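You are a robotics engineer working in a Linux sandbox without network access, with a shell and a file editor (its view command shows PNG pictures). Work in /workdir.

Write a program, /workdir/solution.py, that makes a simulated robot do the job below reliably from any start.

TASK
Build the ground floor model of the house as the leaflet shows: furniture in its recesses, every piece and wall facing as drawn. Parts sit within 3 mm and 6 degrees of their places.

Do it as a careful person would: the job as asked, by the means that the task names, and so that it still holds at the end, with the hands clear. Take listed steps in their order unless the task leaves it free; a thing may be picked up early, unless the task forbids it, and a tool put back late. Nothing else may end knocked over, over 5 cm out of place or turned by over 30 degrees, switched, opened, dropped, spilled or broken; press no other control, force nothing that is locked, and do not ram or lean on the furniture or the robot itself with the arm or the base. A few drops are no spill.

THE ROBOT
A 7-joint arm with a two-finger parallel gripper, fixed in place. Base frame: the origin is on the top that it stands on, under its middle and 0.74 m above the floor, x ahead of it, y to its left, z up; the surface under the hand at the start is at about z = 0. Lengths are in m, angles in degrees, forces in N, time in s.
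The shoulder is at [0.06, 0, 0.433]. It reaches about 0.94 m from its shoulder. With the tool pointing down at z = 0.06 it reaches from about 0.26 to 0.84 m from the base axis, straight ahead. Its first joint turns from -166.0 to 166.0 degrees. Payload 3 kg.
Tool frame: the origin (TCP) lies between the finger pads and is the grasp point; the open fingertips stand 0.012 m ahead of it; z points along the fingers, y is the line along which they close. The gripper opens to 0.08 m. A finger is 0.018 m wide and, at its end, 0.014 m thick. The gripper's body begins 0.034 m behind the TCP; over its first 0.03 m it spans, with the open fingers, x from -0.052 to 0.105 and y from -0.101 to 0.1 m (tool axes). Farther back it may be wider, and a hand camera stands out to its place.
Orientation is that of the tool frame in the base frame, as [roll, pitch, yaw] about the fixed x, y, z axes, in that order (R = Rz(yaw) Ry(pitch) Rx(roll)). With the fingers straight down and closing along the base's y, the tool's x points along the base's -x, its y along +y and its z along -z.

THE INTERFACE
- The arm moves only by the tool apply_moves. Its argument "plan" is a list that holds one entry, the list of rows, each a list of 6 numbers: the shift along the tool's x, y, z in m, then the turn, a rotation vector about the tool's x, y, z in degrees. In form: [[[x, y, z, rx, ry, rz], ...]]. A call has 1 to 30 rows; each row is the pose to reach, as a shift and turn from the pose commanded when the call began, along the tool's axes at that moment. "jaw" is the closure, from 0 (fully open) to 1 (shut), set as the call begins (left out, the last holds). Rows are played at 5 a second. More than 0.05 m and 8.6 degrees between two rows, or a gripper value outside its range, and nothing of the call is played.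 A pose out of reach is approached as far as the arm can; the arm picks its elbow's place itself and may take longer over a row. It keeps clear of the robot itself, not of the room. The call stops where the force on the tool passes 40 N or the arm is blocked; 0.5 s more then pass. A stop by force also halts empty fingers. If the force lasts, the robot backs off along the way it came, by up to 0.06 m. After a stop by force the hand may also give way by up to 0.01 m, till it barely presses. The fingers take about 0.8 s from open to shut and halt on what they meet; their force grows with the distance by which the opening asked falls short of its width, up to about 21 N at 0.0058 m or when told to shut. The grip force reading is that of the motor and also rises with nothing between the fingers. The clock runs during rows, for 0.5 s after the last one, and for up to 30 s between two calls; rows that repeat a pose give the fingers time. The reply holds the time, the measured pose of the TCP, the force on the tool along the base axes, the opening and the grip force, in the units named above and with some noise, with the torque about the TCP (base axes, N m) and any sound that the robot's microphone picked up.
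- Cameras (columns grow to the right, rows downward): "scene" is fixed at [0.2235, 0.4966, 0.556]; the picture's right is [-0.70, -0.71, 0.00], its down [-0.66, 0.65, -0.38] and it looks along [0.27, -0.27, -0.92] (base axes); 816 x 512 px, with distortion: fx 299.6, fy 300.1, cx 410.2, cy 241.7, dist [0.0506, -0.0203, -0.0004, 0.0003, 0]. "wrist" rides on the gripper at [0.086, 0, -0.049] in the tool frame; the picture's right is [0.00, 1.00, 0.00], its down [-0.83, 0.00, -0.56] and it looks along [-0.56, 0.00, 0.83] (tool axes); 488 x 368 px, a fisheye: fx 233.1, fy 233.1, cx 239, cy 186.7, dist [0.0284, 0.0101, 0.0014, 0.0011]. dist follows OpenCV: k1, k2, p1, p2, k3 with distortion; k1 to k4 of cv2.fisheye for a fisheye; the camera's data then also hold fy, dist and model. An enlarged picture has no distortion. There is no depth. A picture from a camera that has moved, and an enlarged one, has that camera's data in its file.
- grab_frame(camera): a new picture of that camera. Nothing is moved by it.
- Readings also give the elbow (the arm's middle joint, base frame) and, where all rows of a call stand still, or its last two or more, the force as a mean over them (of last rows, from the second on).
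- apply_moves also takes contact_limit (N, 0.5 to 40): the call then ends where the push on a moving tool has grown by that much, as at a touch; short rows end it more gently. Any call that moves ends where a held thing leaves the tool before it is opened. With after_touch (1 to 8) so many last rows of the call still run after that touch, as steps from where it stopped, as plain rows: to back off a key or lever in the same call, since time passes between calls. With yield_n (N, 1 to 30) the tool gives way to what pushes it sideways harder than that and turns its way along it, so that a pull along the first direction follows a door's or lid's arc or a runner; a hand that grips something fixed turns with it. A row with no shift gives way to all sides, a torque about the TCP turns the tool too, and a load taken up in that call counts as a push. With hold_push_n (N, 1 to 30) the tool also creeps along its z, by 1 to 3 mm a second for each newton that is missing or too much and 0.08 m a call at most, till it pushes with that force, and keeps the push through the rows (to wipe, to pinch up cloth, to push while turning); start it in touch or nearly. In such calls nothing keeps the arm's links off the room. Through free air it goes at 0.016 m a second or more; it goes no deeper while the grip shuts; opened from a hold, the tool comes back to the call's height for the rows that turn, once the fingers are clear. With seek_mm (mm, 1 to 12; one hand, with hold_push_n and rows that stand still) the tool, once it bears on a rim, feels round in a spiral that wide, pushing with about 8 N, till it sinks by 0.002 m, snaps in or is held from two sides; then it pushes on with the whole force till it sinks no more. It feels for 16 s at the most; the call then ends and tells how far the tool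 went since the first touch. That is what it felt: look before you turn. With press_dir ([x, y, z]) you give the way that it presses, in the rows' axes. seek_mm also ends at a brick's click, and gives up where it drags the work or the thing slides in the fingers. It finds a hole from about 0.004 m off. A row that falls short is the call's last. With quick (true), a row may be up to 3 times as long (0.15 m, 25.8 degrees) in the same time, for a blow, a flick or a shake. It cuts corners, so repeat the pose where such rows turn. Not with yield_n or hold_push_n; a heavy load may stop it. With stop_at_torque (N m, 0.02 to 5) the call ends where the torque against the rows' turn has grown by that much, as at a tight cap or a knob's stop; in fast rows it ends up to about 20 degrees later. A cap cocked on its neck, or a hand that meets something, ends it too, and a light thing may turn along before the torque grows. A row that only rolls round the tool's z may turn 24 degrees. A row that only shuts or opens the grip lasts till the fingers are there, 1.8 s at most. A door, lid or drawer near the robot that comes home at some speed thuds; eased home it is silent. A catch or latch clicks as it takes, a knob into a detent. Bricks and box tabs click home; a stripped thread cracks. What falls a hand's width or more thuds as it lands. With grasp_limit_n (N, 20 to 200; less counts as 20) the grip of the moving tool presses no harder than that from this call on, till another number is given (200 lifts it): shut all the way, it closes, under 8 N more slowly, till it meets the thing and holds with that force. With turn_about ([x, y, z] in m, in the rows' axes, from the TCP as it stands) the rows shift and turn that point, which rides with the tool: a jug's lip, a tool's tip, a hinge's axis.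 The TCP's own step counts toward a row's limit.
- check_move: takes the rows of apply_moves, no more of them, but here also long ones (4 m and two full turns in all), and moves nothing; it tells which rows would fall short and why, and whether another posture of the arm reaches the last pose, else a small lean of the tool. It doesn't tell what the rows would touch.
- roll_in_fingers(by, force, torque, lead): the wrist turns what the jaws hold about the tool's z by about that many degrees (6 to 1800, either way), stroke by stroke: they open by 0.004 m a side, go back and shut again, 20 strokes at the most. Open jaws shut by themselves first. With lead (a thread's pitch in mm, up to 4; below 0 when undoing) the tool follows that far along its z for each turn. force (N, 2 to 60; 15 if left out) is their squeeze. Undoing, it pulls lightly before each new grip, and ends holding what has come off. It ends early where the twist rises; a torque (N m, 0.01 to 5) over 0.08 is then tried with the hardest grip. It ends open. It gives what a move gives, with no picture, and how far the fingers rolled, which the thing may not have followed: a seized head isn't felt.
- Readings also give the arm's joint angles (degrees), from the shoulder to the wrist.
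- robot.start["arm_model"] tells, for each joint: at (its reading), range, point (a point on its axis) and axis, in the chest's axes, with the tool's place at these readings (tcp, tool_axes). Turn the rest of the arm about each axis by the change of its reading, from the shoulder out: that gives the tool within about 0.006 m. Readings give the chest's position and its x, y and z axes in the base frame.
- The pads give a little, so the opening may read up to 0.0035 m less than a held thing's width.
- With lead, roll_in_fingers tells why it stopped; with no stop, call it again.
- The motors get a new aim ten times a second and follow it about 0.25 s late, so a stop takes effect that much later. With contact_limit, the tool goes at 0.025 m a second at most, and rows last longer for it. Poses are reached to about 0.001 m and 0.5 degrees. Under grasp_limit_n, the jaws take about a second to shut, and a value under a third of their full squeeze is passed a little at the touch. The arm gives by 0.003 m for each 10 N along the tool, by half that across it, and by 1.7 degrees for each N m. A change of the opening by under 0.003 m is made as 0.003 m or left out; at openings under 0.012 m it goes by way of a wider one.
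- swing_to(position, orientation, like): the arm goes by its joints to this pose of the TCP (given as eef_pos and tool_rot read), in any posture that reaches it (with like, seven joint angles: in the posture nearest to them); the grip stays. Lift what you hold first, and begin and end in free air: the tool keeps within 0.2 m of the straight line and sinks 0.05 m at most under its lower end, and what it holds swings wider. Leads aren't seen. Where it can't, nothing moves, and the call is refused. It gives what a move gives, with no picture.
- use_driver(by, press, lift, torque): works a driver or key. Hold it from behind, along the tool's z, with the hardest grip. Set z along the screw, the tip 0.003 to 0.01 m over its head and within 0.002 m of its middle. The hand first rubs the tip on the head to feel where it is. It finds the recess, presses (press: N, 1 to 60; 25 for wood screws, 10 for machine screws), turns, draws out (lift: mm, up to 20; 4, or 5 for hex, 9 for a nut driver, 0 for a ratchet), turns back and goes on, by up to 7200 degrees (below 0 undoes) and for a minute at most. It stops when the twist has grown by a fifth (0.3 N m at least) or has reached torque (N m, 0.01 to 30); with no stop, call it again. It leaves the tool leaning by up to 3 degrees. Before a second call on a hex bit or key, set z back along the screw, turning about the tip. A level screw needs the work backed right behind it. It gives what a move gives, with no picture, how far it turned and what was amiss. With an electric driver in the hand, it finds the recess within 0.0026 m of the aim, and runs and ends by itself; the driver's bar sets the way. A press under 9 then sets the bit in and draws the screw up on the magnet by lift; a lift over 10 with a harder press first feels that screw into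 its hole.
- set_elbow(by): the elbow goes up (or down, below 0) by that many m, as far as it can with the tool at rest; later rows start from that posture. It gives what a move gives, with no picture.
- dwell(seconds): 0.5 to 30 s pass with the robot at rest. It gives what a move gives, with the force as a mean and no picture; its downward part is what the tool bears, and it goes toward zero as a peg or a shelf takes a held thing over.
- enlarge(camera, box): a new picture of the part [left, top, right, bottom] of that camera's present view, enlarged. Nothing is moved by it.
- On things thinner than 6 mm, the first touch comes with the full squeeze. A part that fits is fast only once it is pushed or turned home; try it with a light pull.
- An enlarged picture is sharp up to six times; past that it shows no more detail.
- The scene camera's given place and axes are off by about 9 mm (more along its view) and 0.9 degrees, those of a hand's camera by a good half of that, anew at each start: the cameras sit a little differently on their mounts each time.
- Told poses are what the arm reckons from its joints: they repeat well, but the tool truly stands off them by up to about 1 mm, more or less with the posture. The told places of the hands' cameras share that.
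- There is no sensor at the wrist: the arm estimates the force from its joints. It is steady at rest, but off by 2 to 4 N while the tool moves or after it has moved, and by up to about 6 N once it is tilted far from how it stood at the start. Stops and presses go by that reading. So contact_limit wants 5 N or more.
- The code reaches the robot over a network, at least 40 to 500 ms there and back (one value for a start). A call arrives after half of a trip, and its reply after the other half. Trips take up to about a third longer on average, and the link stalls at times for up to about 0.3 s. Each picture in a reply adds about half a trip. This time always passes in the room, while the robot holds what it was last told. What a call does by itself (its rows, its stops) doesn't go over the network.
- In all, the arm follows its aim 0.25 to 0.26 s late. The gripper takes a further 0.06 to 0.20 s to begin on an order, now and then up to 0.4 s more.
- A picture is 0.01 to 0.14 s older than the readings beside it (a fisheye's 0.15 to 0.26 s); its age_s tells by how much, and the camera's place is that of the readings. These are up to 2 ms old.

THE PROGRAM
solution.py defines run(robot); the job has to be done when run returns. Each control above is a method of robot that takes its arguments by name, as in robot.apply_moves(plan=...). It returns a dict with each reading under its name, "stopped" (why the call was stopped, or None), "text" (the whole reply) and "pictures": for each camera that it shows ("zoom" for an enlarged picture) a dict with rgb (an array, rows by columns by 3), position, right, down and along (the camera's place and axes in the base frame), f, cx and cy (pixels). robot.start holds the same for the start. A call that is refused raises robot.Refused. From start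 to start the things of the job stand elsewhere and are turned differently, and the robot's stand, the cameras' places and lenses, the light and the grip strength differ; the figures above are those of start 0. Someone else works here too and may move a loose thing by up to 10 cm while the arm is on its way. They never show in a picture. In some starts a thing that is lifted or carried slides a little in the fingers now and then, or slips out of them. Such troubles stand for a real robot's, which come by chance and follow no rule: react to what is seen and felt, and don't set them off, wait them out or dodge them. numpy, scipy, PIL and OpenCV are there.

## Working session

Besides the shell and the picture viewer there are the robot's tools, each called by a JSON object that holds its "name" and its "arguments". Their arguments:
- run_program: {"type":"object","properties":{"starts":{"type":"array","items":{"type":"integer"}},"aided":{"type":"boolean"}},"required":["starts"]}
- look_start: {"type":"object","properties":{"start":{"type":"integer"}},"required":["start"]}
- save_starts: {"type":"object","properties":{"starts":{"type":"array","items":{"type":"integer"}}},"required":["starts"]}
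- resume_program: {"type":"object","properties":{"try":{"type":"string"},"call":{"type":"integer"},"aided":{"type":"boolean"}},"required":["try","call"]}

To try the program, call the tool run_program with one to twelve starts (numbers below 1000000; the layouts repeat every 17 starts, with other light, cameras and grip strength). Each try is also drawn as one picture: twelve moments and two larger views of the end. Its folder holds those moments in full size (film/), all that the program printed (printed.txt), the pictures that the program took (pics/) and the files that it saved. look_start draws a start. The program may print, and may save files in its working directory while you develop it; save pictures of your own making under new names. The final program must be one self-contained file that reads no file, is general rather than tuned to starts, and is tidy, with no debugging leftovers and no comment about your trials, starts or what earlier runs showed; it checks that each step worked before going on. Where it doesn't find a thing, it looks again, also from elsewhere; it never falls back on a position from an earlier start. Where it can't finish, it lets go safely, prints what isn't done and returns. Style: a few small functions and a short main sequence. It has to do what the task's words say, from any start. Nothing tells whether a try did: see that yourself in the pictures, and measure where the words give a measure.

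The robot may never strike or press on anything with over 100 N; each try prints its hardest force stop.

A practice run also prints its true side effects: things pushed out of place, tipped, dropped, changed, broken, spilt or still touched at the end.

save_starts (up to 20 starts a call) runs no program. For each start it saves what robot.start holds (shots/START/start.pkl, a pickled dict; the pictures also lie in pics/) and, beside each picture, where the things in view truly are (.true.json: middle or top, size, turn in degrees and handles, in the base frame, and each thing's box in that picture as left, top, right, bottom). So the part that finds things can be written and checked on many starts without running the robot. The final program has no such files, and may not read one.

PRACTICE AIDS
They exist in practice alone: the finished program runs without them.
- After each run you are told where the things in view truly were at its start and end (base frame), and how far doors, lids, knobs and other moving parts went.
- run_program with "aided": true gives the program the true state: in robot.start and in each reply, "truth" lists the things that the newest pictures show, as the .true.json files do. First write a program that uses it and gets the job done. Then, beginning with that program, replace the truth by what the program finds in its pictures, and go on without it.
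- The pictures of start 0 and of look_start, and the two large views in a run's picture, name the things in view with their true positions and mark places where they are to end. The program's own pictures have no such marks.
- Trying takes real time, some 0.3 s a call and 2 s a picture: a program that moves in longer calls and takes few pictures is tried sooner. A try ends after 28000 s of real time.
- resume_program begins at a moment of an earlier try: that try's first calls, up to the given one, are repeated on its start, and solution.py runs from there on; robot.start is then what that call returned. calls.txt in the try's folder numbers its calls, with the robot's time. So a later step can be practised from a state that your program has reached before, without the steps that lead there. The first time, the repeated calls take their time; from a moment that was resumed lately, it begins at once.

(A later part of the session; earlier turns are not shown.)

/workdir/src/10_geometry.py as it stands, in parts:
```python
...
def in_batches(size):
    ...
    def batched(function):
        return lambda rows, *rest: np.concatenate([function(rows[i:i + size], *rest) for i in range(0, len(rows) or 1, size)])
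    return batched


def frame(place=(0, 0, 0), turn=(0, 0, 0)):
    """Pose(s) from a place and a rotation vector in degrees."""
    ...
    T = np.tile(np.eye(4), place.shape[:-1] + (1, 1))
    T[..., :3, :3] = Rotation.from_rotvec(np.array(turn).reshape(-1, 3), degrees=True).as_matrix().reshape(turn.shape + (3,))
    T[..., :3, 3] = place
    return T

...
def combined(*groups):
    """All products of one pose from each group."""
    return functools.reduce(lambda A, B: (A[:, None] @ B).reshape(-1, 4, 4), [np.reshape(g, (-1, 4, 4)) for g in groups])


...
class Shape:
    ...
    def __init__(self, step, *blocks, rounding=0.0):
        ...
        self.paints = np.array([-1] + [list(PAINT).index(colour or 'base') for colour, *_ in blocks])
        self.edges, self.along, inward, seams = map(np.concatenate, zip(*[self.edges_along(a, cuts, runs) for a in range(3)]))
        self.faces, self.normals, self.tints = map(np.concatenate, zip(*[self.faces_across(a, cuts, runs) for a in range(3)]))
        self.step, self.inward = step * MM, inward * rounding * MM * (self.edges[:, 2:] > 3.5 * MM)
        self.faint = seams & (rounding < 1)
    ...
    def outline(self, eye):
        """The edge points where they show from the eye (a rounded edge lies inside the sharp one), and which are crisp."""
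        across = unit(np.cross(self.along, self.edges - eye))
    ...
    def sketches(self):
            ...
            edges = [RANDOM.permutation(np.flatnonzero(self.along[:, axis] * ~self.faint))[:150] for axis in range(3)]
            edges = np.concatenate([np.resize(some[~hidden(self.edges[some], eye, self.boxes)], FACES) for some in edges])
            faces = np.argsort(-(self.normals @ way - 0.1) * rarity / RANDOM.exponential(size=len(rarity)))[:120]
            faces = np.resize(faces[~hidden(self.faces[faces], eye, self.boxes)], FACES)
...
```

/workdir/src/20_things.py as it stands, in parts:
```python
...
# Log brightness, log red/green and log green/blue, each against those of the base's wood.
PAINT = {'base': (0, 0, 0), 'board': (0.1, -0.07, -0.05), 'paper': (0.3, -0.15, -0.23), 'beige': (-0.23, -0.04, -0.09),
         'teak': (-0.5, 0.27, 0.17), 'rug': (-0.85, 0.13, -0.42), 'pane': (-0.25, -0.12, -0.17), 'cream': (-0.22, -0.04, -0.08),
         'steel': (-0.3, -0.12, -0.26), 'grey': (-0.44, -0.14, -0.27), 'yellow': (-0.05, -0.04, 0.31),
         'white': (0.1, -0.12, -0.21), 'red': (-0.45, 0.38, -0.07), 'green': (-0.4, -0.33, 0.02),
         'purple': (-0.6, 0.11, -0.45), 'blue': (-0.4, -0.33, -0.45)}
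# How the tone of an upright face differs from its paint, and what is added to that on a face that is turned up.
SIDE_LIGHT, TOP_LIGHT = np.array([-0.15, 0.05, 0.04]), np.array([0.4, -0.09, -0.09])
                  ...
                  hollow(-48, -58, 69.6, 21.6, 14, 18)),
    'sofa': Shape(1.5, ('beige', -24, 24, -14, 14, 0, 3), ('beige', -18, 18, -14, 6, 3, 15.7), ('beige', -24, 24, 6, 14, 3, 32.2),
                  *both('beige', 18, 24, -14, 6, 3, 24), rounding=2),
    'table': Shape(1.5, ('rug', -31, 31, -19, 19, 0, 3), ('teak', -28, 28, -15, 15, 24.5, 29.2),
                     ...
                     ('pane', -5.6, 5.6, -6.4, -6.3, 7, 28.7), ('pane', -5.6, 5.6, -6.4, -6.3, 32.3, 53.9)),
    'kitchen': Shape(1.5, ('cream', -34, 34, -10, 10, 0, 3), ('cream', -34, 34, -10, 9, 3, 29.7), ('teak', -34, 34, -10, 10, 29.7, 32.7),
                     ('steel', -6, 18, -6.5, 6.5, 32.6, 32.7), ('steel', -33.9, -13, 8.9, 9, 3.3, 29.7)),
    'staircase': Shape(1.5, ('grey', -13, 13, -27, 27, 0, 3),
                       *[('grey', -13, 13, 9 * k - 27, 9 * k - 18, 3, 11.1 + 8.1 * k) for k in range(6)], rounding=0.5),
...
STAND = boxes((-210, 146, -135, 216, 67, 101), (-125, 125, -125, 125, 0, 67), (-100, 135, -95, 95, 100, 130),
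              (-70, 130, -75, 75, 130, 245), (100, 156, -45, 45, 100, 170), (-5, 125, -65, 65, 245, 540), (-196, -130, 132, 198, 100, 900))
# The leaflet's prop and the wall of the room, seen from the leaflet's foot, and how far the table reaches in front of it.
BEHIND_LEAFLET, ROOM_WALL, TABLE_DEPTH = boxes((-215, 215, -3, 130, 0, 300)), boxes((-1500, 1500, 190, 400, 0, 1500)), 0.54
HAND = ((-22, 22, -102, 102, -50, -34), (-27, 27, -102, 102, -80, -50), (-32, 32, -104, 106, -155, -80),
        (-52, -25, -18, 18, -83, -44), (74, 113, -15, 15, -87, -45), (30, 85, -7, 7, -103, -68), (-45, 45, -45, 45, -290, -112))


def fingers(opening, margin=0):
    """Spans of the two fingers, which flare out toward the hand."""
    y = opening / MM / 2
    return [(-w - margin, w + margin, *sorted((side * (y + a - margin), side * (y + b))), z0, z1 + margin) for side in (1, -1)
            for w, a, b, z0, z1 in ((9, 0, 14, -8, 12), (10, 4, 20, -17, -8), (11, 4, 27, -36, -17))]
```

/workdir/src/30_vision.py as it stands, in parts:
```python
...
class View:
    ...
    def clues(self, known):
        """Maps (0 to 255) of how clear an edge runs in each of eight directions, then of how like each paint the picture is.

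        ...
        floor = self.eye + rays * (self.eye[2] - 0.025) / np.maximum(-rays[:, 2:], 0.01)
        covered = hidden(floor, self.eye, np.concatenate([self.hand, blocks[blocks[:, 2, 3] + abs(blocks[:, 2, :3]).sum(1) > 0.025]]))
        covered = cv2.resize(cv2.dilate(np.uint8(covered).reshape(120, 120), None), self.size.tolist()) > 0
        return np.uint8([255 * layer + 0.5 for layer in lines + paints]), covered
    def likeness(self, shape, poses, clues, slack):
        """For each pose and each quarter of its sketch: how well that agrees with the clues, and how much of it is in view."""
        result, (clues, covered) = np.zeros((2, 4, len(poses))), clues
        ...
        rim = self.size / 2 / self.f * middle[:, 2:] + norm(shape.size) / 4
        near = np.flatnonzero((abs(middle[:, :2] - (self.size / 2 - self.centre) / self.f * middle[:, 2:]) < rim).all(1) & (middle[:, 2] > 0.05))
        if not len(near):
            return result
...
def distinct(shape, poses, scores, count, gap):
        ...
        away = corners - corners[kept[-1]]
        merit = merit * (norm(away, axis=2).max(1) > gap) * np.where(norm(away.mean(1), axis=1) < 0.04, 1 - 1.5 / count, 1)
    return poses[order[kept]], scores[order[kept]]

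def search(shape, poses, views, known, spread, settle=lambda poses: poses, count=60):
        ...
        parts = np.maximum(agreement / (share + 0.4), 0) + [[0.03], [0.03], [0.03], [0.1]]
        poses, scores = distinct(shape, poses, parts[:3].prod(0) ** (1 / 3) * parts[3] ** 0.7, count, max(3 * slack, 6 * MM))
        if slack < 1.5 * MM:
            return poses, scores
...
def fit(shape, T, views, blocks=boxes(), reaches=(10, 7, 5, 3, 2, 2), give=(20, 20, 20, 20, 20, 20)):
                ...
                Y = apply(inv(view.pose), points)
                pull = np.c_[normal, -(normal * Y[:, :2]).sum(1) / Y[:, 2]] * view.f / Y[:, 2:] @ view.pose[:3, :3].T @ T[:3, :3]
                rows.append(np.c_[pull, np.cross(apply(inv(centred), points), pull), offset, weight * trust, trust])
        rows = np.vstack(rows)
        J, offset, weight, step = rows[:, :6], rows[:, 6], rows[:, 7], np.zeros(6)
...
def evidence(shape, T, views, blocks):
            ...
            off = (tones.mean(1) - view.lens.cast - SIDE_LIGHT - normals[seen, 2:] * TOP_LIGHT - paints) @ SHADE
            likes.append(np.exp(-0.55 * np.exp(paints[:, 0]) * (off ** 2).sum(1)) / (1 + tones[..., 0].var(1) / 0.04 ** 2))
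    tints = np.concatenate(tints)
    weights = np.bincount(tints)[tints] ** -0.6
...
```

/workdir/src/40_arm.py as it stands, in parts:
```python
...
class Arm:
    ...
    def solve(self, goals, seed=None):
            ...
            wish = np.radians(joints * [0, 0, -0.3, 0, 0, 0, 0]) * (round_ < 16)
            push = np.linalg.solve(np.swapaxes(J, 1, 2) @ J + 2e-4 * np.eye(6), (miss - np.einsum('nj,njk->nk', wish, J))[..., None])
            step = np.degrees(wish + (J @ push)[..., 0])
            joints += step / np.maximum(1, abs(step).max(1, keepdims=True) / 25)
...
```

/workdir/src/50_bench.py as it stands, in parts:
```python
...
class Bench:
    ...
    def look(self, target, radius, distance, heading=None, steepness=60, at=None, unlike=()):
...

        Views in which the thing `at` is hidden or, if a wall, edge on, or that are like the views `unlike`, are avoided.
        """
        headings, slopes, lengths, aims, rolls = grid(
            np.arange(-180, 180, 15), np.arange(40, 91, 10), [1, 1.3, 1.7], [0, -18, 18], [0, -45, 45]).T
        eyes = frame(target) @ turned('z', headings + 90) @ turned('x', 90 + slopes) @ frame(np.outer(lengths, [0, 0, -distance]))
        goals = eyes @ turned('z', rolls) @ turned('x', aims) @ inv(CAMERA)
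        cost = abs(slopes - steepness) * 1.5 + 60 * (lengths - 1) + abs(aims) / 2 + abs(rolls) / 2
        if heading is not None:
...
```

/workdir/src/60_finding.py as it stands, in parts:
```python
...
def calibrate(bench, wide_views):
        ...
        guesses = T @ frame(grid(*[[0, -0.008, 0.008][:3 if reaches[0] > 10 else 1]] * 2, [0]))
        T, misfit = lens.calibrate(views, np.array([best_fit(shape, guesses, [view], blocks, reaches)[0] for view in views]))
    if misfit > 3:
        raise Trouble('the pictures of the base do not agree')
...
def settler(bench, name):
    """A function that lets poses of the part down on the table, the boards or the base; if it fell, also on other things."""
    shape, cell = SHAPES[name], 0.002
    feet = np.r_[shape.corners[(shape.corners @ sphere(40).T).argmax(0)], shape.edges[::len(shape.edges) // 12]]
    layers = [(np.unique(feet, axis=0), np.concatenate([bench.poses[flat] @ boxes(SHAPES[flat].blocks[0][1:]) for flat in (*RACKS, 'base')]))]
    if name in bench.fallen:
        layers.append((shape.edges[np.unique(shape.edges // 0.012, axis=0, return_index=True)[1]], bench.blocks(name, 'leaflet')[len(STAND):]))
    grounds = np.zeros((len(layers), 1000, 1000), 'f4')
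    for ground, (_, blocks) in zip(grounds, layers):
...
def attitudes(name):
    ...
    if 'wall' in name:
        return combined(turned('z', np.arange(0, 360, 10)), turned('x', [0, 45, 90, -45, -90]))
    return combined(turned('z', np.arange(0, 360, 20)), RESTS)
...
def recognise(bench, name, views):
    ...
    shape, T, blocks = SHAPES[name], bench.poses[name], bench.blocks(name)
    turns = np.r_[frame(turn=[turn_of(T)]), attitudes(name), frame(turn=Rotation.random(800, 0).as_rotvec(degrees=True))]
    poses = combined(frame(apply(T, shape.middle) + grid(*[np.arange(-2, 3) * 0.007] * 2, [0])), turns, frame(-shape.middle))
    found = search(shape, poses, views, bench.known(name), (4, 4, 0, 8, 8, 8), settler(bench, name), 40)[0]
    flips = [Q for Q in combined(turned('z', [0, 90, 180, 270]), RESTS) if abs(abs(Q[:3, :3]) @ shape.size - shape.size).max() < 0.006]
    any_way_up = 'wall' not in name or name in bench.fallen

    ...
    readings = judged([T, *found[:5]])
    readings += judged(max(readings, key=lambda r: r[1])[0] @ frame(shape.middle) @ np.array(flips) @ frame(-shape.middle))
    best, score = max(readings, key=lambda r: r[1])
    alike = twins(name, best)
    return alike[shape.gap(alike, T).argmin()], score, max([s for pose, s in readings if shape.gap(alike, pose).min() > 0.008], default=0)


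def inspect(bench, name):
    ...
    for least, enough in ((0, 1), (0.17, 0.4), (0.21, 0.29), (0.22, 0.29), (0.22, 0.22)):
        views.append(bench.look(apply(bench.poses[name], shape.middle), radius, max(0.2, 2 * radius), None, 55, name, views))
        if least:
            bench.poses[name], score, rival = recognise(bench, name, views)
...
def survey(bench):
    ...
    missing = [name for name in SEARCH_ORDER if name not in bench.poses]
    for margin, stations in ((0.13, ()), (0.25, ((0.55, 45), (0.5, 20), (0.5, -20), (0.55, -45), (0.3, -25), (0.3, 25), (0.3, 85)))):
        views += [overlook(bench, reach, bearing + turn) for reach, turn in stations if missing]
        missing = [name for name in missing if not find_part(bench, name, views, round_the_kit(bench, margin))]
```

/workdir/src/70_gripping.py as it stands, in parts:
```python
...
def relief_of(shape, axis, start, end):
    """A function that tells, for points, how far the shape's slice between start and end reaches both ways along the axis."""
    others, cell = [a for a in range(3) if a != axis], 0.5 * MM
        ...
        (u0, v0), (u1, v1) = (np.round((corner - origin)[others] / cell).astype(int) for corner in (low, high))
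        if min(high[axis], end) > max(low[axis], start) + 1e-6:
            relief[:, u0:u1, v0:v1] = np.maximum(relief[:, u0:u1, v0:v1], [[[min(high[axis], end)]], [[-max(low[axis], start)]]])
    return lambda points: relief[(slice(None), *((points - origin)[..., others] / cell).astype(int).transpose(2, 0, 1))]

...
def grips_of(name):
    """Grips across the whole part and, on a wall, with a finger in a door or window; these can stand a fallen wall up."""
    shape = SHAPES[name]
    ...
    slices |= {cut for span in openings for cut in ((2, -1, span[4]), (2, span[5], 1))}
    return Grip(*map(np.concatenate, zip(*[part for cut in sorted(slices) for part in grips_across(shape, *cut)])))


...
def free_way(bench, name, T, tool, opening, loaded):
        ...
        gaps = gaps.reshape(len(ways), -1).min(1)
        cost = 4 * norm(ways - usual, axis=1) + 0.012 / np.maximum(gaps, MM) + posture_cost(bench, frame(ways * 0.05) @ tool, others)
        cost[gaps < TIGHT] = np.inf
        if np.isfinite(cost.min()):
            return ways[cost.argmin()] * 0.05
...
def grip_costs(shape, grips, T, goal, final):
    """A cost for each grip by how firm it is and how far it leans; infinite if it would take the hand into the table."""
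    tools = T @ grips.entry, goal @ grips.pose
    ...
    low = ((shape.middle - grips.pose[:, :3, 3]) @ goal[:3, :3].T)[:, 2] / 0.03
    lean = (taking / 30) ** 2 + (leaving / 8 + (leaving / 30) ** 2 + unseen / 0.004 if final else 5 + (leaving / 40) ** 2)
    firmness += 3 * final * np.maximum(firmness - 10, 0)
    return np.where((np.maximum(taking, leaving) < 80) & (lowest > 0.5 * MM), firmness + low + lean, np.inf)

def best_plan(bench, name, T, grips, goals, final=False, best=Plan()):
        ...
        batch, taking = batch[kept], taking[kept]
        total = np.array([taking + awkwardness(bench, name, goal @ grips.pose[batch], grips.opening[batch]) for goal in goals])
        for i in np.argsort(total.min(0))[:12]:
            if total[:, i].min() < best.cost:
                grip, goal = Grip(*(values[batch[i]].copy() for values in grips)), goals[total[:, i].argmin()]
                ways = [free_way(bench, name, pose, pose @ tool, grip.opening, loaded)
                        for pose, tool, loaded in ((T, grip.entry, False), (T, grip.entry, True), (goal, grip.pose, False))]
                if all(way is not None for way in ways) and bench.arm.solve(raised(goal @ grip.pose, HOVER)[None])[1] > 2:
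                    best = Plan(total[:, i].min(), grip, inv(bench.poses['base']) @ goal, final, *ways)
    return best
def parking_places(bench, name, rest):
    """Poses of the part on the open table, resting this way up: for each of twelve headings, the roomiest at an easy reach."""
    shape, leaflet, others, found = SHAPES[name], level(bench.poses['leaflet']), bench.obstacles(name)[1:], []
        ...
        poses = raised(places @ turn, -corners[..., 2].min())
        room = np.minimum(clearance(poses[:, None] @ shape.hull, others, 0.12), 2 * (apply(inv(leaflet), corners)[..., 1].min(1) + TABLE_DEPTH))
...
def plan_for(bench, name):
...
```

```bash
cd /workdir && python3 - <<'E'
import sys; sys.path.insert(0,'/tmp')
from sub import sub
sub('60_finding.py',"combined(turned('z', np.arange(0, 360, 10)), turned('x', [0, 45, 90, -45, -90]))","combined(turned('z', np.arange(0, 360, 10)), turned('y', [0, -22, 22]), turned('x', [0, 45, 90, -45, -90]))")
E
./build log drop; cat > /tmp/f3.py <<'E'
import sys,time; sys.path.insert(0,'/workdir/dev')
from replay import *
cases=pickle.load(open('/tmp/fcases.pkl','rb')); ims=[]
for d,k,n,T in cases:
    if (d,k) not in (('025_start3',50),('024_start3',48),('025_start14',109)): continue
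    R=Run(d); B=R.bench(k+1); vs=[R.view(k),R.view(k+1)]; shape=SHAPES[n]; known=B.known(n)
    S=settler(B,n)(T[None].copy()); print(d,k,'settle dz',((S[:,2,3]-T[2,3])*1e3).round())
    res=[]
    def insp(b,name): res.append(b.poses[name]); return False
    sol.inspect=insp; places=spots(.012); place=apply(T,shape.middle)+[.03,-.03,0]
    sol.find_part(B,n,vs,places[norm((places-place)[:,:2],axis=1)<.15])
    P=np.array([T,*res]); clues=[v.clues(known) for v in vs]
    for slack in (6,2.5,1):
        a,s=np.sum([v.likeness(shape,P,c,slack*MM) for v,c in zip(vs,clues)],0); parts=np.maximum(a/(s+.4),0)+[[.03],[.03],[.03],[.1]]
        print('  ',slack,(parts[:3].prod(0)**(1/3)*parts[3]**.7).round(3),'true parts',parts[:,0].round(2),s[:,0].round(2))
    ims.append(np.vstack([cv2.resize(overlay(v,[(shape,res[0])],1.5,text=str(v.id)),(420,420),interpolation=cv2.INTER_AREA) for v in vs]))
cv2.imwrite('pics/a.png',np.hstack(ims)[...,::-1])
E
python3 /tmp/f3.py
```

```text
024_start3 48 settle dz [1.]
   6 [0.206 0.205 0.16  0.142] true parts [0.53 0.26 0.35 0.44] [1.58 1.46 1.29 1.46]
   2.5 [0.19  0.2   0.171 0.141] true parts [0.51 0.21 0.37 0.44] [1.58 1.46 1.29 1.46]
   1 [0.15  0.163 0.175 0.138] true parts [0.43 0.14 0.32 0.44] [1.58 1.46 1.29 1.46]
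025_start14 109 settle dz [-13.  12.]
   6 [0.095 0.098 0.073 0.077] true parts [0.39 0.26 0.36 0.17] [1.25 0.75 1.08 1.17]
   2.5 [0.11  0.104 0.082 0.076] true parts [0.46 0.28 0.43 0.17] [1.25 0.75 1.08 1.17]
   1 [0.11  0.098 0.077 0.071] true parts [0.47 0.29 0.42 0.17] [1.25 0.75 1.08 1.17]
025_start3 50 settle dz [4.]
   6 [0.254 0.274 0.173 0.189] true parts [0.52 0.19 0.45 0.63] [1.71 1.25 1.58 1.33]
   2.5 [0.263 0.294 0.187 0.174] true parts [0.59 0.16 0.52 0.63] [1.71 1.25 1.58 1.33]
   1 [0.262 0.291 0.179 0.162] true parts [0.58 0.16 0.53 0.63] [1.71 1.25 1.58 1.33]
```

View /workdir/pics/a.png

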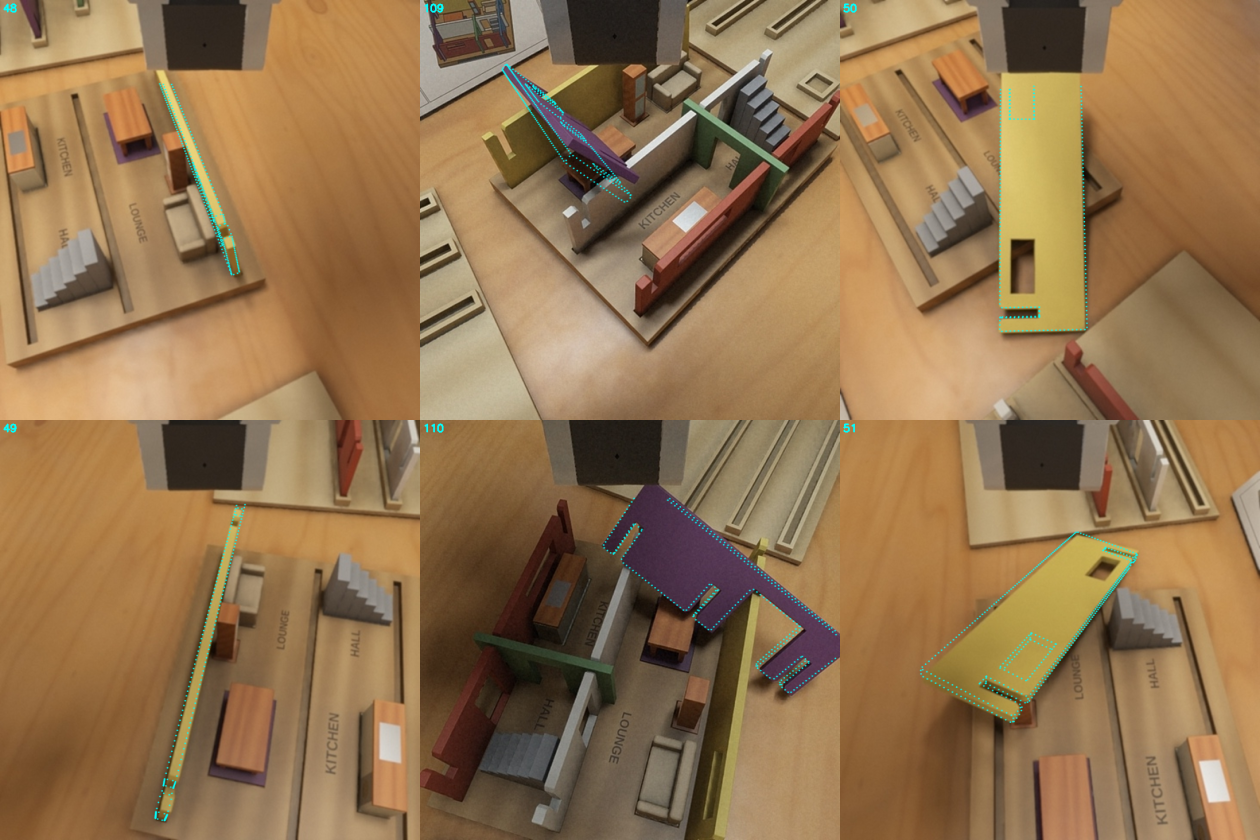

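```bash
cd /workdir; ./build; awk 'length>120 {c++} END {print c" lines >120"}' solution.py; awk 'length>120 {print FILENAME":"FNR": "length}' src/*.py | tr '\n' ' '; python3 -m pyflakes solution.py 2>&1 | head; python3 - <<'E'
import re,ast
s=open('/workdir/solution.py').read()
names=set(re.findall(r'\b[A-Za-z_]\w*\b',s))
t=ast.parse(s); defs=set()
for n in ast.walk(t):
    if isinstance(n,(ast.FunctionDef,ast.ClassDef)): defs.add(n.name)
    if isinstance(n,ast.Name) and isinstance(n.ctx,ast.Store): defs.add(n.id)
    if isinstance(n,ast.Attribute) and isinstance(n.ctx,ast.Store): defs.add(n.attr)
    if isinstance(n,ast.arg): defs.add(n.arg)
print([d for d in defs if len(re.findall(r'\b'+d+r'\b',s))<2])
print(len(s.splitlines()),len(s))
E
```

```text
60 lines >120
src/10_geometry.py:29: 126 src/10_geometry.py:37: 125 src/10_geometry.py:78: 121 src/10_geometry.py:167: 126 src/10_geometry.py:168: 126 src/10_geometry.py:199: 123 src/10_geometry.py:215: 122 src/20_things.py:47: 128 src/20_things.py:60: 130 src/20_things.py:66: 137 src/20_things.py:96: 139 src/20_things.py:97: 122 src/20_things.py:98: 123 src/20_things.py:100: 128 src/20_things.py:106: 126 src/30_vision.py:59: 125 src/30_vision.py:78: 134 src/30_vision.py:83: 127 src/30_vision.py:88: 145 src/30_vision.py:117: 123 src/30_vision.py:131: 125 src/30_vision.py:154: 129 src/30_vision.py:191: 123 src/40_arm.py:44: 133 src/50_bench.py:90: 121 src/50_bench.py:94: 130 src/60_finding.py:50: 125 src/60_finding.py:73: 125 src/60_finding.py:76: 142 src/60_finding.py:78: 143 src/60_finding.py:101: 122 src/60_finding.py:113: 121 src/60_finding.py:114: 125 src/60_finding.py:116: 135 src/60_finding.py:123: 123 src/60_finding.py:126: 138 src/60_finding.py:134: 125 src/60_finding.py:193: 133 src/70_gripping.py:11: 126 src/70_gripping.py:18: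 129 src/70_gripping.py:47: 122 src/70_gripping.py:100: 133 src/70_gripping.py:108: 121 src/70_gripping.py:119: 122 src/70_gripping.py:144: 127 src/70_gripping.py:149: 124 src/70_gripping.py:150: 122 src/70_gripping.py:156: 127 src/70_gripping.py:163: 144 src/70_gripping.py:178: 135 src/70_gripping.py:192: 130 src/80_placing.py:14: 130 src/80_placing.py:15: 146 src/80_placing.py:69: 128 src/80_placing.py:86: 124 src/80_placing.py:120: 124 src/80_placing.py:178: 126 src/90_main.py:51: 121 src/90_main.py:60: 126 src/90_main.py:79: 121 
python3.13: No module named pyflakes
[]
1488 80124
```

```bash
cd /workdir && cp solution.py /tmp/before.py && cp -r src /tmp/src_before && cat > /tmp/edit.py <<'E'
import sys; sys.path.insert(0,'/tmp')
from sub import sub
def s(f,*pairs):
    for a,b in zip(pairs[::2],pairs[1::2]): sub(f,a,b)
s('10_geometry.py',
"""        return lambda rows, *rest: np.concatenate([function(rows[i:i + size], *rest) for i in range(0, len(rows) or 1, size)])
""","""        return lambda rows, *rest: np.concatenate([function(rows[i:i + size], *rest)
                                                   for i in range(0, len(rows) or 1, size)])
""",
"""    T[..., :3, :3] = Rotation.from_rotvec(np.array(turn).reshape(-1, 3), degrees=True).as_matrix().reshape(turn.shape + (3,))
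    T[..., :3, 3] = place
""","""    rotations = Rotation.from_rotvec(np.array(turn).reshape(-1, 3), degrees=True).as_matrix()
    T[..., :3, :3], T[..., :3, 3] = rotations.reshape(turn.shape + (3,)), place
""",
"""    return functools.reduce(lambda A, B: (A[:, None] @ B).reshape(-1, 4, 4), [np.reshape(g, (-1, 4, 4)) for g in groups])
""","""    groups = [np.reshape(group, (-1, 4, 4)) for group in groups]
    return functools.reduce(lambda A, B: (A[:, None] @ B).reshape(-1, 4, 4), groups)
""",
"""        self.edges, self.along, inward, seams = map(np.concatenate, zip(*[self.edges_along(a, cuts, runs) for a in range(3)]))
        self.faces, self.normals, self.tints = map(np.concatenate, zip(*[self.faces_across(a, cuts, runs) for a in range(3)]))
""","""        self.edges, self.along, inward, seams = joined(self.edges_along(axis, cuts, runs) for axis in range(3))
        self.faces, self.normals, self.tints = joined(self.faces_across(axis, cuts, runs) for axis in range(3))
""",
"""def frame(place""",'''def joined(batches):
    """Joins tuples of arrays, array by array."""
    return [np.concatenate(arrays) for arrays in zip(*batches)]


def frame(place''',
'''        """The edge points where they show from the eye (a rounded edge lies inside the sharp one), and which are crisp."""''',
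'''        """Where the edge points show from the eye (a rounded edge lies inside the sharp one), and which are crisp."""''',
"""            edges = np.concatenate([np.resize(some[~hidden(self.edges[some], eye, self.boxes)], FACES) for some in edges])
""","""            edges = np.ravel([np.resize(some[~hidden(self.edges[some], eye, self.boxes)], FACES) for some in edges])
""")
s('20_things.py',
"""PAINT = {'base': (0, 0, 0), 'board': (0.1, -0.07, -0.05), 'paper': (0.3, -0.15, -0.23), 'beige': (-0.23, -0.04, -0.09),
         'teak': (-0.5, 0.27, 0.17), 'rug': (-0.85, 0.13, -0.42), 'pane': (-0.25, -0.12, -0.17), 'cream': (-0.22, -0.04, -0.08),
         'steel': (-0.3, -0.12, -0.26), 'grey': (-0.44, -0.14, -0.27), 'yellow': (-0.05, -0.04, 0.31),
         'white': (0.1, -0.12, -0.21), 'red': (-0.45, 0.38, -0.07), 'green': (-0.4, -0.33, 0.02),
         'purple': (-0.6, 0.11, -0.45), 'blue': (-0.4, -0.33, -0.45)}
""","""PAINT = {'base': (0, 0, 0), 'board': (0.1, -0.07, -0.05), 'paper': (0.3, -0.15, -0.23), 'beige': (-0.23, -0.04, -0.09),
         'teak': (-0.5, 0.27, 0.17), 'rug': (-0.85, 0.13, -0.42), 'pane': (-0.25, -0.12, -0.17),
         'cream': (-0.22, -0.04, -0.08), 'steel': (-0.3, -0.12, -0.26), 'grey': (-0.44, -0.14, -0.27),
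         'yellow': (-0.05, -0.04, 0.31), 'white': (0.1, -0.12, -0.21), 'red': (-0.45, 0.38, -0.07),
         'green': (-0.4, -0.33, 0.02), 'purple': (-0.6, 0.11, -0.45), 'blue': (-0.4, -0.33, -0.45)}
""",
"""('beige', -18, 18, -14, 6, 3, 15.7), ('beige', -24, 24, 6, 14, 3, 32.2),
                  *both(""","""('beige', -18, 18, -14, 6, 3, 15.7),
                  ('beige', -24, 24, 6, 14, 3, 32.2), *both(""",
"""('cream', -34, 34, -10, 9, 3, 29.7), ('teak', -34, 34, -10, 10, 29.7, 32.7),
                     ('steel', -6, 18, -6.5, 6.5, 32.6, 32.7), ('steel',""","""('cream', -34, 34, -10, 9, 3, 29.7),
                     ('teak', -34, 34, -10, 10, 29.7, 32.7), ('steel', -6, 18, -6.5, 6.5, 32.6, 32.7),
                     ('steel',""",
"""(-5, 125, -65, 65, 245, 540), (-196,""","""(-5, 125, -65, 65, 245, 540),
              (-196,""",
"""# The leaflet's prop and the wall of the room, seen from the leaflet's foot, and how far the table reaches in front of it.
BEHIND_LEAFLET, ROOM_WALL, TABLE_DEPTH = boxes((-215, 215, -3, 130, 0, 300)), boxes((-1500, 1500, 190, 400, 0, 1500)), 0.54
""","""# Seen from the leaflet's foot: its prop, the wall of the room, and how far the table reaches in front of it.
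BEHIND_LEAFLET, ROOM_WALL = boxes((-215, 215, -3, 130, 0, 300)), boxes((-1500, 1500, 190, 400, 0, 1500))
TABLE_DEPTH = 0.54
""",
"""(30, 85, -7, 7, -103, -68), (-45,""","""(30, 85, -7, 7, -103, -68),
        (-45,""",
"""z0, z1 + margin) for side in (1, -1)
            for w,""","""z0, z1 + margin)
            for side in (1, -1) for w,""")
s('30_vision.py',
'''"""Maps (0 to 255) of how clear an edge runs in each of eight directions, then of how like each paint the picture is.''',
'''"""Maps (0 to 255) of how clear an edge runs in each of eight directions, then of the likeness to each paint.''',
"""        covered = hidden(floor, self.eye, np.concatenate([self.hand, blocks[blocks[:, 2, 3] + abs(blocks[:, 2, :3]).sum(1) > 0.025]]))
""","""        tall = blocks[blocks[:, 2, 3] + abs(blocks[:, 2, :3]).sum(1) > 0.025]
        covered = hidden(floor, self.eye, np.concatenate([self.hand, tall]))
""",
'''"""For each pose and each quarter of its sketch: how well that agrees with the clues, and how much of it is in view."""''',
'''"""For each pose and each quarter of its sketch: how well it agrees with the clues, and how much is in view."""''',
"""        near = np.flatnonzero((abs(middle[:, :2] - (self.size / 2 - self.centre) / self.f * middle[:, 2:]) < rim).all(1) & (middle[:, 2] > 0.05))
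""","""        aside = abs(middle[:, :2] - (self.size / 2 - self.centre) / self.f * middle[:, 2:])
        near = np.flatnonzero((aside < rim).all(1) & (middle[:, 2] > 0.05))
""",
"""        merit = merit * (norm(away, axis=2).max(1) > gap) * np.where(norm(away.mean(1), axis=1) < 0.04, 1 - 1.5 / count, 1)
""","""        crowding = np.where(norm(away.mean(1), axis=1) < 0.04, 1 - 1.5 / count, 1)
        merit = merit * (norm(away, axis=2).max(1) > gap) * crowding
""",
"""        poses, scores = distinct(shape, poses, parts[:3].prod(0) ** (1 / 3) * parts[3] ** 0.7, count, max(3 * slack, 6 * MM))
""","""        scores = parts[:3].prod(0) ** (1 / 3) * parts[3] ** 0.7
        poses, scores = distinct(shape, poses, scores, count, max(3 * slack, 6 * MM))
""",
"""                pull = np.c_[normal, -(normal * Y[:, :2]).sum(1) / Y[:, 2]] * view.f / Y[:, 2:] @ view.pose[:3, :3].T @ T[:3, :3]
""","""                pull = np.c_[normal, -(normal * Y[:, :2]).sum(1) / Y[:, 2]] * view.f / Y[:, 2:]
                pull = pull @ view.pose[:3, :3].T @ T[:3, :3]
""",
"""            likes.append(np.exp(-0.55 * np.exp(paints[:, 0]) * (off ** 2).sum(1)) / (1 + tones[..., 0].var(1) / 0.04 ** 2))
""","""            roughness = tones[..., 0].var(1) / 0.04 ** 2
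            likes.append(np.exp(-0.55 * np.exp(paints[:, 0]) * (off ** 2).sum(1)) / (1 + roughness))
""")
s('40_arm.py',
"""            push = np.linalg.solve(np.swapaxes(J, 1, 2) @ J + 2e-4 * np.eye(6), (miss - np.einsum('nj,njk->nk', wish, J))[..., None])
""","""            left = miss - np.einsum('nj,njk->nk', wish, J)
            push = np.linalg.solve(np.swapaxes(J, 1, 2) @ J + 2e-4 * np.eye(6), left[..., None])
""")
s('50_bench.py',
"""        Views in which the thing `at` is hidden or, if a wall, edge on, or that are like the views `unlike`, are avoided.
""","""        It avoids views in which the thing `at` is hidden or, if a wall, edge on, and those like the views `unlike`.
""",
"""        eyes = frame(target) @ turned('z', headings + 90) @ turned('x', 90 + slopes) @ frame(np.outer(lengths, [0, 0, -distance]))
""","""        eyes = frame(target) @ turned('z', headings + 90) @ turned('x', 90 + slopes)
        eyes = eyes @ frame(np.outer(lengths, [0, 0, -distance]))
""")
s('60_finding.py',
"""        T, misfit = lens.calibrate(views, np.array([best_fit(shape, guesses, [view], blocks, reaches)[0] for view in views]))
""","""        sightings = np.array([best_fit(shape, guesses, [view], blocks, reaches)[0] for view in views])
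        T, misfit = lens.calibrate(views, sightings)
""",
'''"""A function that lets poses of the part down on the table, the boards or the base; if it fell, also on other things."""''',
'''"""A function that lets poses of the part down on the table, a board or the base; if it fell, on any thing."""''',
"""    layers = [(np.unique(feet, axis=0), np.concatenate([bench.poses[flat] @ boxes(SHAPES[flat].blocks[0][1:]) for flat in (*RACKS, 'base')]))]
""","""    flats = np.concatenate([bench.poses[flat] @ boxes(SHAPES[flat].blocks[0][1:]) for flat in (*RACKS, 'base')])
    layers = [(np.unique(feet, axis=0), flats)]
""",
"""        layers.append((shape.edges[np.unique(shape.edges // 0.012, axis=0, return_index=True)[1]], bench.blocks(name, 'leaflet')[len(STAND):]))
""","""        rim = shape.edges[np.unique(shape.edges // 0.012, axis=0, return_index=True)[1]]
        layers.append((rim, bench.blocks(name, 'leaflet')[len(STAND):]))
""",
"""        return combined(turned('z', np.arange(0, 360, 10)), turned('y', [0, -22, 22]), turned('x', [0, 45, 90, -45, -90]))
""","""        leans = turned('y', [0, -22, 22]), turned('x', [0, 45, 90, -45, -90])
        return combined(turned('z', np.arange(0, 360, 10)), *leans)
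""",
"""    turns = np.r_[frame(turn=[turn_of(T)]), attitudes(name), frame(turn=Rotation.random(800, 0).as_rotvec(degrees=True))]
    poses = combined(frame(apply(T, shape.middle) + grid(*[np.arange(-2, 3) * 0.007] * 2, [0])), turns, frame(-shape.middle))
""","""    turns = np.r_[frame(turn=[turn_of(T), *Rotation.random(800, 0).as_rotvec(degrees=True)]), attitudes(name)]
    places = apply(T, shape.middle) + grid(*[np.arange(-2, 3) * 0.007] * 2, [0])
    poses = combined(frame(places), turns, frame(-shape.middle))
""",
"""    flips = [Q for Q in combined(turned('z', [0, 90, 180, 270]), RESTS) if abs(abs(Q[:3, :3]) @ shape.size - shape.size).max() < 0.006]
""","""    flips = combined(turned('z', [0, 90, 180, 270]), RESTS)
    flips = flips[abs(abs(flips[:, :3, :3]) @ shape.size - shape.size).max(1) < 0.006]
""",
"""@ frame(shape.middle) @ np.array(flips) @ frame""","""@ frame(shape.middle) @ flips @ frame""",
"""    return alike[shape.gap(alike, T).argmin()], score, max([s for pose, s in readings if shape.gap(alike, pose).min() > 0.008], default=0)
""","""    rival = max([other for pose, other in readings if shape.gap(alike, pose).min() > 0.008], default=0)
    return alike[shape.gap(alike, T).argmin()], score, rival
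""",
"""        views.append(bench.look(apply(bench.poses[name], shape.middle), radius, max(0.2, 2 * radius), None, 55, name, views))
""","""        middle = apply(bench.poses[name], shape.middle)
        views.append(bench.look(middle, radius, max(0.2, 2 * radius), None, 55, name, views))
""",
"""    for margin, stations in ((0.13, ()), (0.25, ((0.55, 45), (0.5, 20), (0.5, -20), (0.55, -45), (0.3, -25), (0.3, 25), (0.3, 85)))):
""","""    further = (0.55, 45), (0.5, 20), (0.5, -20), (0.55, -45), (0.3, -25), (0.3, 25), (0.3, 85)
    for margin, stations in ((0.13, ()), (0.25, further)):
""")
s('70_gripping.py',
'''"""A function that tells, for points, how far the shape's slice between start and end reaches both ways along the axis."""''',
'''"""A function that tells, for points, how far a slice of the shape reaches both ways along the axis."""''',
"""        if min(high[axis], end) > max(low[axis], start) + 1e-6:
            relief[:, u0:u1, v0:v1] = np.maximum(relief[:, u0:u1, v0:v1], [[[min(high[axis], end)]], [[-max(low[axis], start)]]])
""","""        near, far = max(low[axis], start), min(high[axis], end)
        if far > near + 1e-6:
            relief[:, u0:u1, v0:v1] = np.maximum(relief[:, u0:u1, v0:v1], [[[far]], [[-near]]])
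""",
'''"""Grips across the whole part and, on a wall, with a finger in a door or window; these can stand a fallen wall up."""''',
'''"""Grips across the whole part and, to stand a fallen wall up, with a finger in a door or window."""''',
"""    return Grip(*map(np.concatenate, zip(*[part for cut in sorted(slices) for part in grips_across(shape, *cut)])))
""","""    return Grip(*joined(part for cut in sorted(slices) for part in grips_across(shape, *cut)))
""",
"""        cost = 4 * norm(ways - usual, axis=1) + 0.012 / np.maximum(gaps, MM) + posture_cost(bench, frame(ways * 0.05) @ tool, others)
""","""        cost = 4 * norm(ways - usual, axis=1) + 0.012 / np.maximum(gaps, MM)
        cost += posture_cost(bench, frame(ways * 0.05) @ tool, others)
""",
'''"""A cost for each grip by how firm it is and how far it leans; infinite if it would take the hand into the table."""''',
'''"""A cost for each grip by how firm it is and how far it leans; infinite if it takes the hand into the table."""''',
"""    lean = (taking / 30) ** 2 + (leaving / 8 + (leaving / 30) ** 2 + unseen / 0.004 if final else 5 + (leaving / 40) ** 2)
""","""    lean = (taking / 30) ** 2
    lean += leaving / 8 + (leaving / 30) ** 2 + unseen / 0.004 if final else 5 + (leaving / 40) ** 2
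""",
"""        total = np.array([taking + awkwardness(bench, name, goal @ grips.pose[batch], grips.opening[batch]) for goal in goals])
""","""        total = taking + [awkwardness(bench, name, goal @ grips.pose[batch], grips.opening[batch]) for goal in goals]
""",
"""                ways = [free_way(bench, name, pose, pose @ tool, grip.opening, loaded)
                        for pose, tool, loaded in ((T, grip.entry, False), (T, grip.entry, True), (goal, grip.pose, False))]
                if all(way is not None for way in ways) and bench.arm.solve(raised(goal @ grip.pose, HOVER)[None])[1] > 2:
""","""                legs = (T, grip.entry, False), (T, grip.entry, True), (goal, grip.pose, False)
                ways = [free_way(bench, name, pose, pose @ tool, grip.opening, loaded) for pose, tool, loaded in legs]
                spare = bench.arm.solve(raised(goal @ grip.pose, HOVER)[None])[1]
                if all(way is not None for way in ways) and spare > 2:
""",
'''"""Poses of the part on the open table, resting this way up: for each of twelve headings, the roomiest at an easy reach."""''',
'''"""Poses of the part on the open table, this way up: for each of twelve headings, the roomiest in easy reach."""''',
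"""        room = np.minimum(clearance(poses[:, None] @ shape.hull, others, 0.12), 2 * (apply(inv(leaflet), corners)[..., 1].min(1) + TABLE_DEPTH))
""","""        to_edge = apply(inv(leaflet), corners)[..., 1].min(1) + TABLE_DEPTH
        room = np.minimum(clearance(poses[:, None] @ shape.hull, others, 0.12), 2 * to_edge)
""",
"""        goals = [goal for goal in parking_places(bench, name, rest) if not onward or best_plan(bench, name, goal, grips, *onward).grip]
""","""        goals = [goal for goal in parking_places(bench, name, rest)
                 if not onward or best_plan(bench, name, goal, grips, *onward).grip]
""",
"""    bench.plan = bench.plan._replace(goal=inv(bench.poses['base']) @ goal, final=False, way_out=-0.05 * (goal @ grip.pose)[:3, 2])
""","""    way_out = -0.05 * (goal @ grip.pose)[:3, 2]
    bench.plan = bench.plan._replace(goal=inv(bench.poses['base']) @ goal, final=False, way_out=way_out)
""")
s('80_placing.py',
"""    openings, way = np.minimum(grip.opening + np.array([0.01, 0.005, 0]), 0.08), np.outer(np.linspace(0, 1, 8), bench.plan.way_in)
    gaps = [clearance(hands_at(frame(way) @ T @ grip.entry, [opening] * len(way)), np.r_[bench.obstacles(name)[1:], T @ shape.boxes], 0.004).min()
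            for opening in openings]
    bench.arm.grip(openings[(gaps > np.max(gaps) - 1e-5).argmax()])
    if not bench.travel(frame(bench.plan.way_in) @ T @ grip.entry):
""","""    way = frame(np.outer(np.linspace(0, 1, 8), bench.plan.way_in)) @ T @ grip.entry
    openings = np.minimum(grip.opening + np.array([0.01, 0.005, 0]), 0.08)
    obstacles = np.r_[bench.obstacles(name)[1:], T @ shape.boxes]
    gaps = [clearance(hands_at(way, [opening] * len(way)), obstacles, 0.004).min() for opening in openings]
    bench.arm.grip(openings[(gaps > np.max(gaps) - 1e-5).argmax()])
    if not bench.travel(way[-1]):
""",
"""        slides = combined(frame(grid([-5, 0, 5], [0], [0, 5, 10, 15]) * MM), turned('y', [-24, -16, -10, -5, 0, 5, 10, 16, 24]))
""","""        pivots = turned('y', [-24, -16, -10, -5, 0, 5, 10, 16, 24])
        slides = combined(frame(grid([-5, 0, 5], [0], [0, 5, 10, 15]) * MM), pivots)
""",
"""        T, quality = fit(shape, level(bench.poses['base']), [view], blocks, (10, 7, 5, 3, 2, 2), (3, 3, 0.1, 0.02, 0.02, 1))
""","""        T = level(bench.poses['base'])
        T, quality = fit(shape, T, [view], blocks, (10, 7, 5, 3, 2, 2), (3, 3, 0.1, 0.02, 0.02, 1))
""",
'''"""Dips one end of a long wall into the groove, slides it up to the groove's end, and lets the groove guide the rest."""''',
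'''"""Dips one end of a long wall into the groove, slides it to the groove's end and lets the groove guide the rest."""''',
"""    base = fit(SHAPES['base'], bench.poses['base'], views, bench.blocks('base'), (7, 5, 3, 2, 2), (3, 3, 0.5, 0.1, 0.1, 1))[0]
""","""    base = bench.poses['base']
    base = fit(SHAPES['base'], base, views, bench.blocks('base'), (7, 5, 3, 2, 2), (3, 3, 0.5, 0.1, 0.1, 1))[0]
""")
s('90_main.py',
'''"""Makes sure that the part just let go of is seated; a wall is also seen from the side, where a raised end shows."""''',
'''"""Makes sure that the part just let go of is seated; a raised end of a wall shows only from the side."""''',
'''"""Moves the part as planned. Unless it merely slipped out, a grip that did not work is less likely to be chosen again."""''',
'''"""Moves the part as planned, and notes a grip that did not work, unless the part merely slipped out."""''',
"""        bench.plan = best_plan(bench, other, bench.poses[other], grips_of(other), parking_places(bench, other, RESTS[0]))
""","""        goals = parking_places(bench, other, RESTS[0])
        bench.plan = best_plan(bench, other, bench.poses[other], grips_of(other), goals)
""")
E
python3 /tmp/edit.py && ./build && awk 'length>120 {print FILENAME":"FNR": "length": "$0}' src/*.py; grep -n -B3 '^# -----' solution.py | grep -v '^--' | cut -c1-60 | head -50
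```

```text
src/20_things.py:111: 121:             for side in (1, -1) for w, a, b, z0, z1 in ((9, 0, 14, -8, 12), (10, 4, 20, -17, -8), (11, 4, 27, -36, -17))]
21-    """A step did not work."""
22-
23-
24:# -------------------------------------------------------
233-RESTS = frame(turn=[[0, 0, 0], [90, 0, 0], [-90, 0, 0], 
234-
235-
236:# ------------------------------------------------------
346-            for side in (1, -1) for w, a, b, z0, z1 in (
347-
348-
349:# ------------------------------------------------------
570-        return flat @ frame(x[6:9] * MM, x[9:]), np.sqrt
571-
572-
573:# ------------------------------------------------------
678-
679-
680-
681:# ------------------------------------------------------
793-        raise Trouble('there is no place to look from')
794-
795-
796:# ------------------------------------------------------
997-        views += [overlook(bench, reach, bearing + turn)
998-        missing = [name for name in missing if not find_
999-
1000:# -----------------------------------------------------
1197-    bench.plan = bench.plan._replace(goal=inv(bench.pos
1198-
1199-
1200:# -----------------------------------------------------
1390-    return name in bench.placed
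1391-
1392-
1393:# -----------------------------------------------------
```

```bash
cd /workdir && python3 - <<'E'
import sys,glob; sys.path.insert(0,'/tmp')
from sub import sub
sub('20_things.py',"""    y = opening / MM / 2
""","""    y, pieces = opening / MM / 2, ((9, 0, 14, -8, 12), (10, 4, 20, -17, -8), (11, 4, 27, -36, -17))
""")
sub('20_things.py',"in ((9, 0, 14, -8, 12), (10, 4, 20, -17, -8), (11, 4, 27, -36, -17))]","in pieces]")
fs=sorted(glob.glob('src/*.py'))
for f in fs:
    s=open(f).read().strip('\n')+'\n'+('\n\n' if f!=fs[-1] else ''); open(f,'w').write(s)
E
./build && awk 'length>120' solution.py | wc -l; grep -c '' solution.py; cat > /tmp/eq.py <<'E'
import sys,time,shutil; sys.path.insert(0,'/workdir/dev')
if sys.argv[1]=='old':
    import importlib.util
    sp=importlib.util.spec_from_file_location('sol','/tmp/before.py'); m=importlib.util.module_from_spec(sp); sys.modules['sol']=m; sp.loader.exec_module(m)
from replay import *
R=Run('025_start16')
for n,ids in (('cabinet',[23,24]),('staircase',[14,15]),('gable wall',[127,128])):
    B=R.bench(ids[-1]); P,s,r=recognise(B,n,[R.view(i) for i in ids]); print(n,(P[:3,3]*1e3).round(1),round(s,3),round(r,3))
    B=R.bench(ids[-1]+ (1 if n!='staircase' else 11)); p=plan_for(B,n); print('  ',round(p.cost,1),p.final,(p.grip.pose[:3,3]*1e3).round(),p.way_in.round(3))
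E
(OMP_NUM_THREADS=1 python3 /tmp/eq.py old > /tmp/o0 2>&1 &  OMP_NUM_THREADS=1 python3 /tmp/eq.py new > /tmp/o1 2>&1; wait); cat /tmp/o0 /tmp/o1
```

```text
0
1528
cabinet [758.8 169.4   9.7] 0.471 0.281
   15.5 False [10.  0. 49.] [ 0.004 -0.014  0.048]
staircase [644.1 107.2   0.4] 0.426 0.276
   2.7 True [ 0.  0. 22.] [0.   0.   0.05]
gable wall [529.2  58.5   2.9] 0.559 0.401
   47.5 False [ 68. -13.  40.] [ 0.    -0.019  0.046]
cabinet [758.8 169.4   9.7] 0.471 0.281
   15.5 False [10.  0. 49.] [ 0.004 -0.014  0.048]
staircase [644.1 107.2   0.4] 0.426 0.276
   2.7 True [ 0.  0. 22.] [0.   0.   0.05]
gable wall [529.2  58.5   2.9] 0.559 0.401
   47.5 False [ 68. -13.  40.] [ 0.    -0.019  0.046]
```

```bash
cd /workdir && ./build && cp solution.py dev/final_v1.py; tail -22 solution.py
```

```text
                doubt = False
        except (Trouble, bench.arm.robot.Refused) as why:
            print(f'{name}: {why}')
        bench.tries[name] += 1


def let_go(arm):
    """Lowers what the hand holds till it bears on something, opens the hand and draws back."""
    arm.move(raised(arm.pose, -arm.pose[2, 3]), step=0.005, contact_limit=6)
    arm.grip(arm.opening + 0.01)
    arm.move(arm.pose @ frame((0, 0, -0.08)), step=0.01)


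def run(robot):
    bench = Bench(robot)
    try:
        build(bench)
    except Trouble as why:
        print(f'Stopped: {why}')
        if bench.held:
            let_go(bench.arm)
    print('Not in place: ' + ', '.join(missing(bench)) if missing(bench) else 'The ground floor is built.')
```

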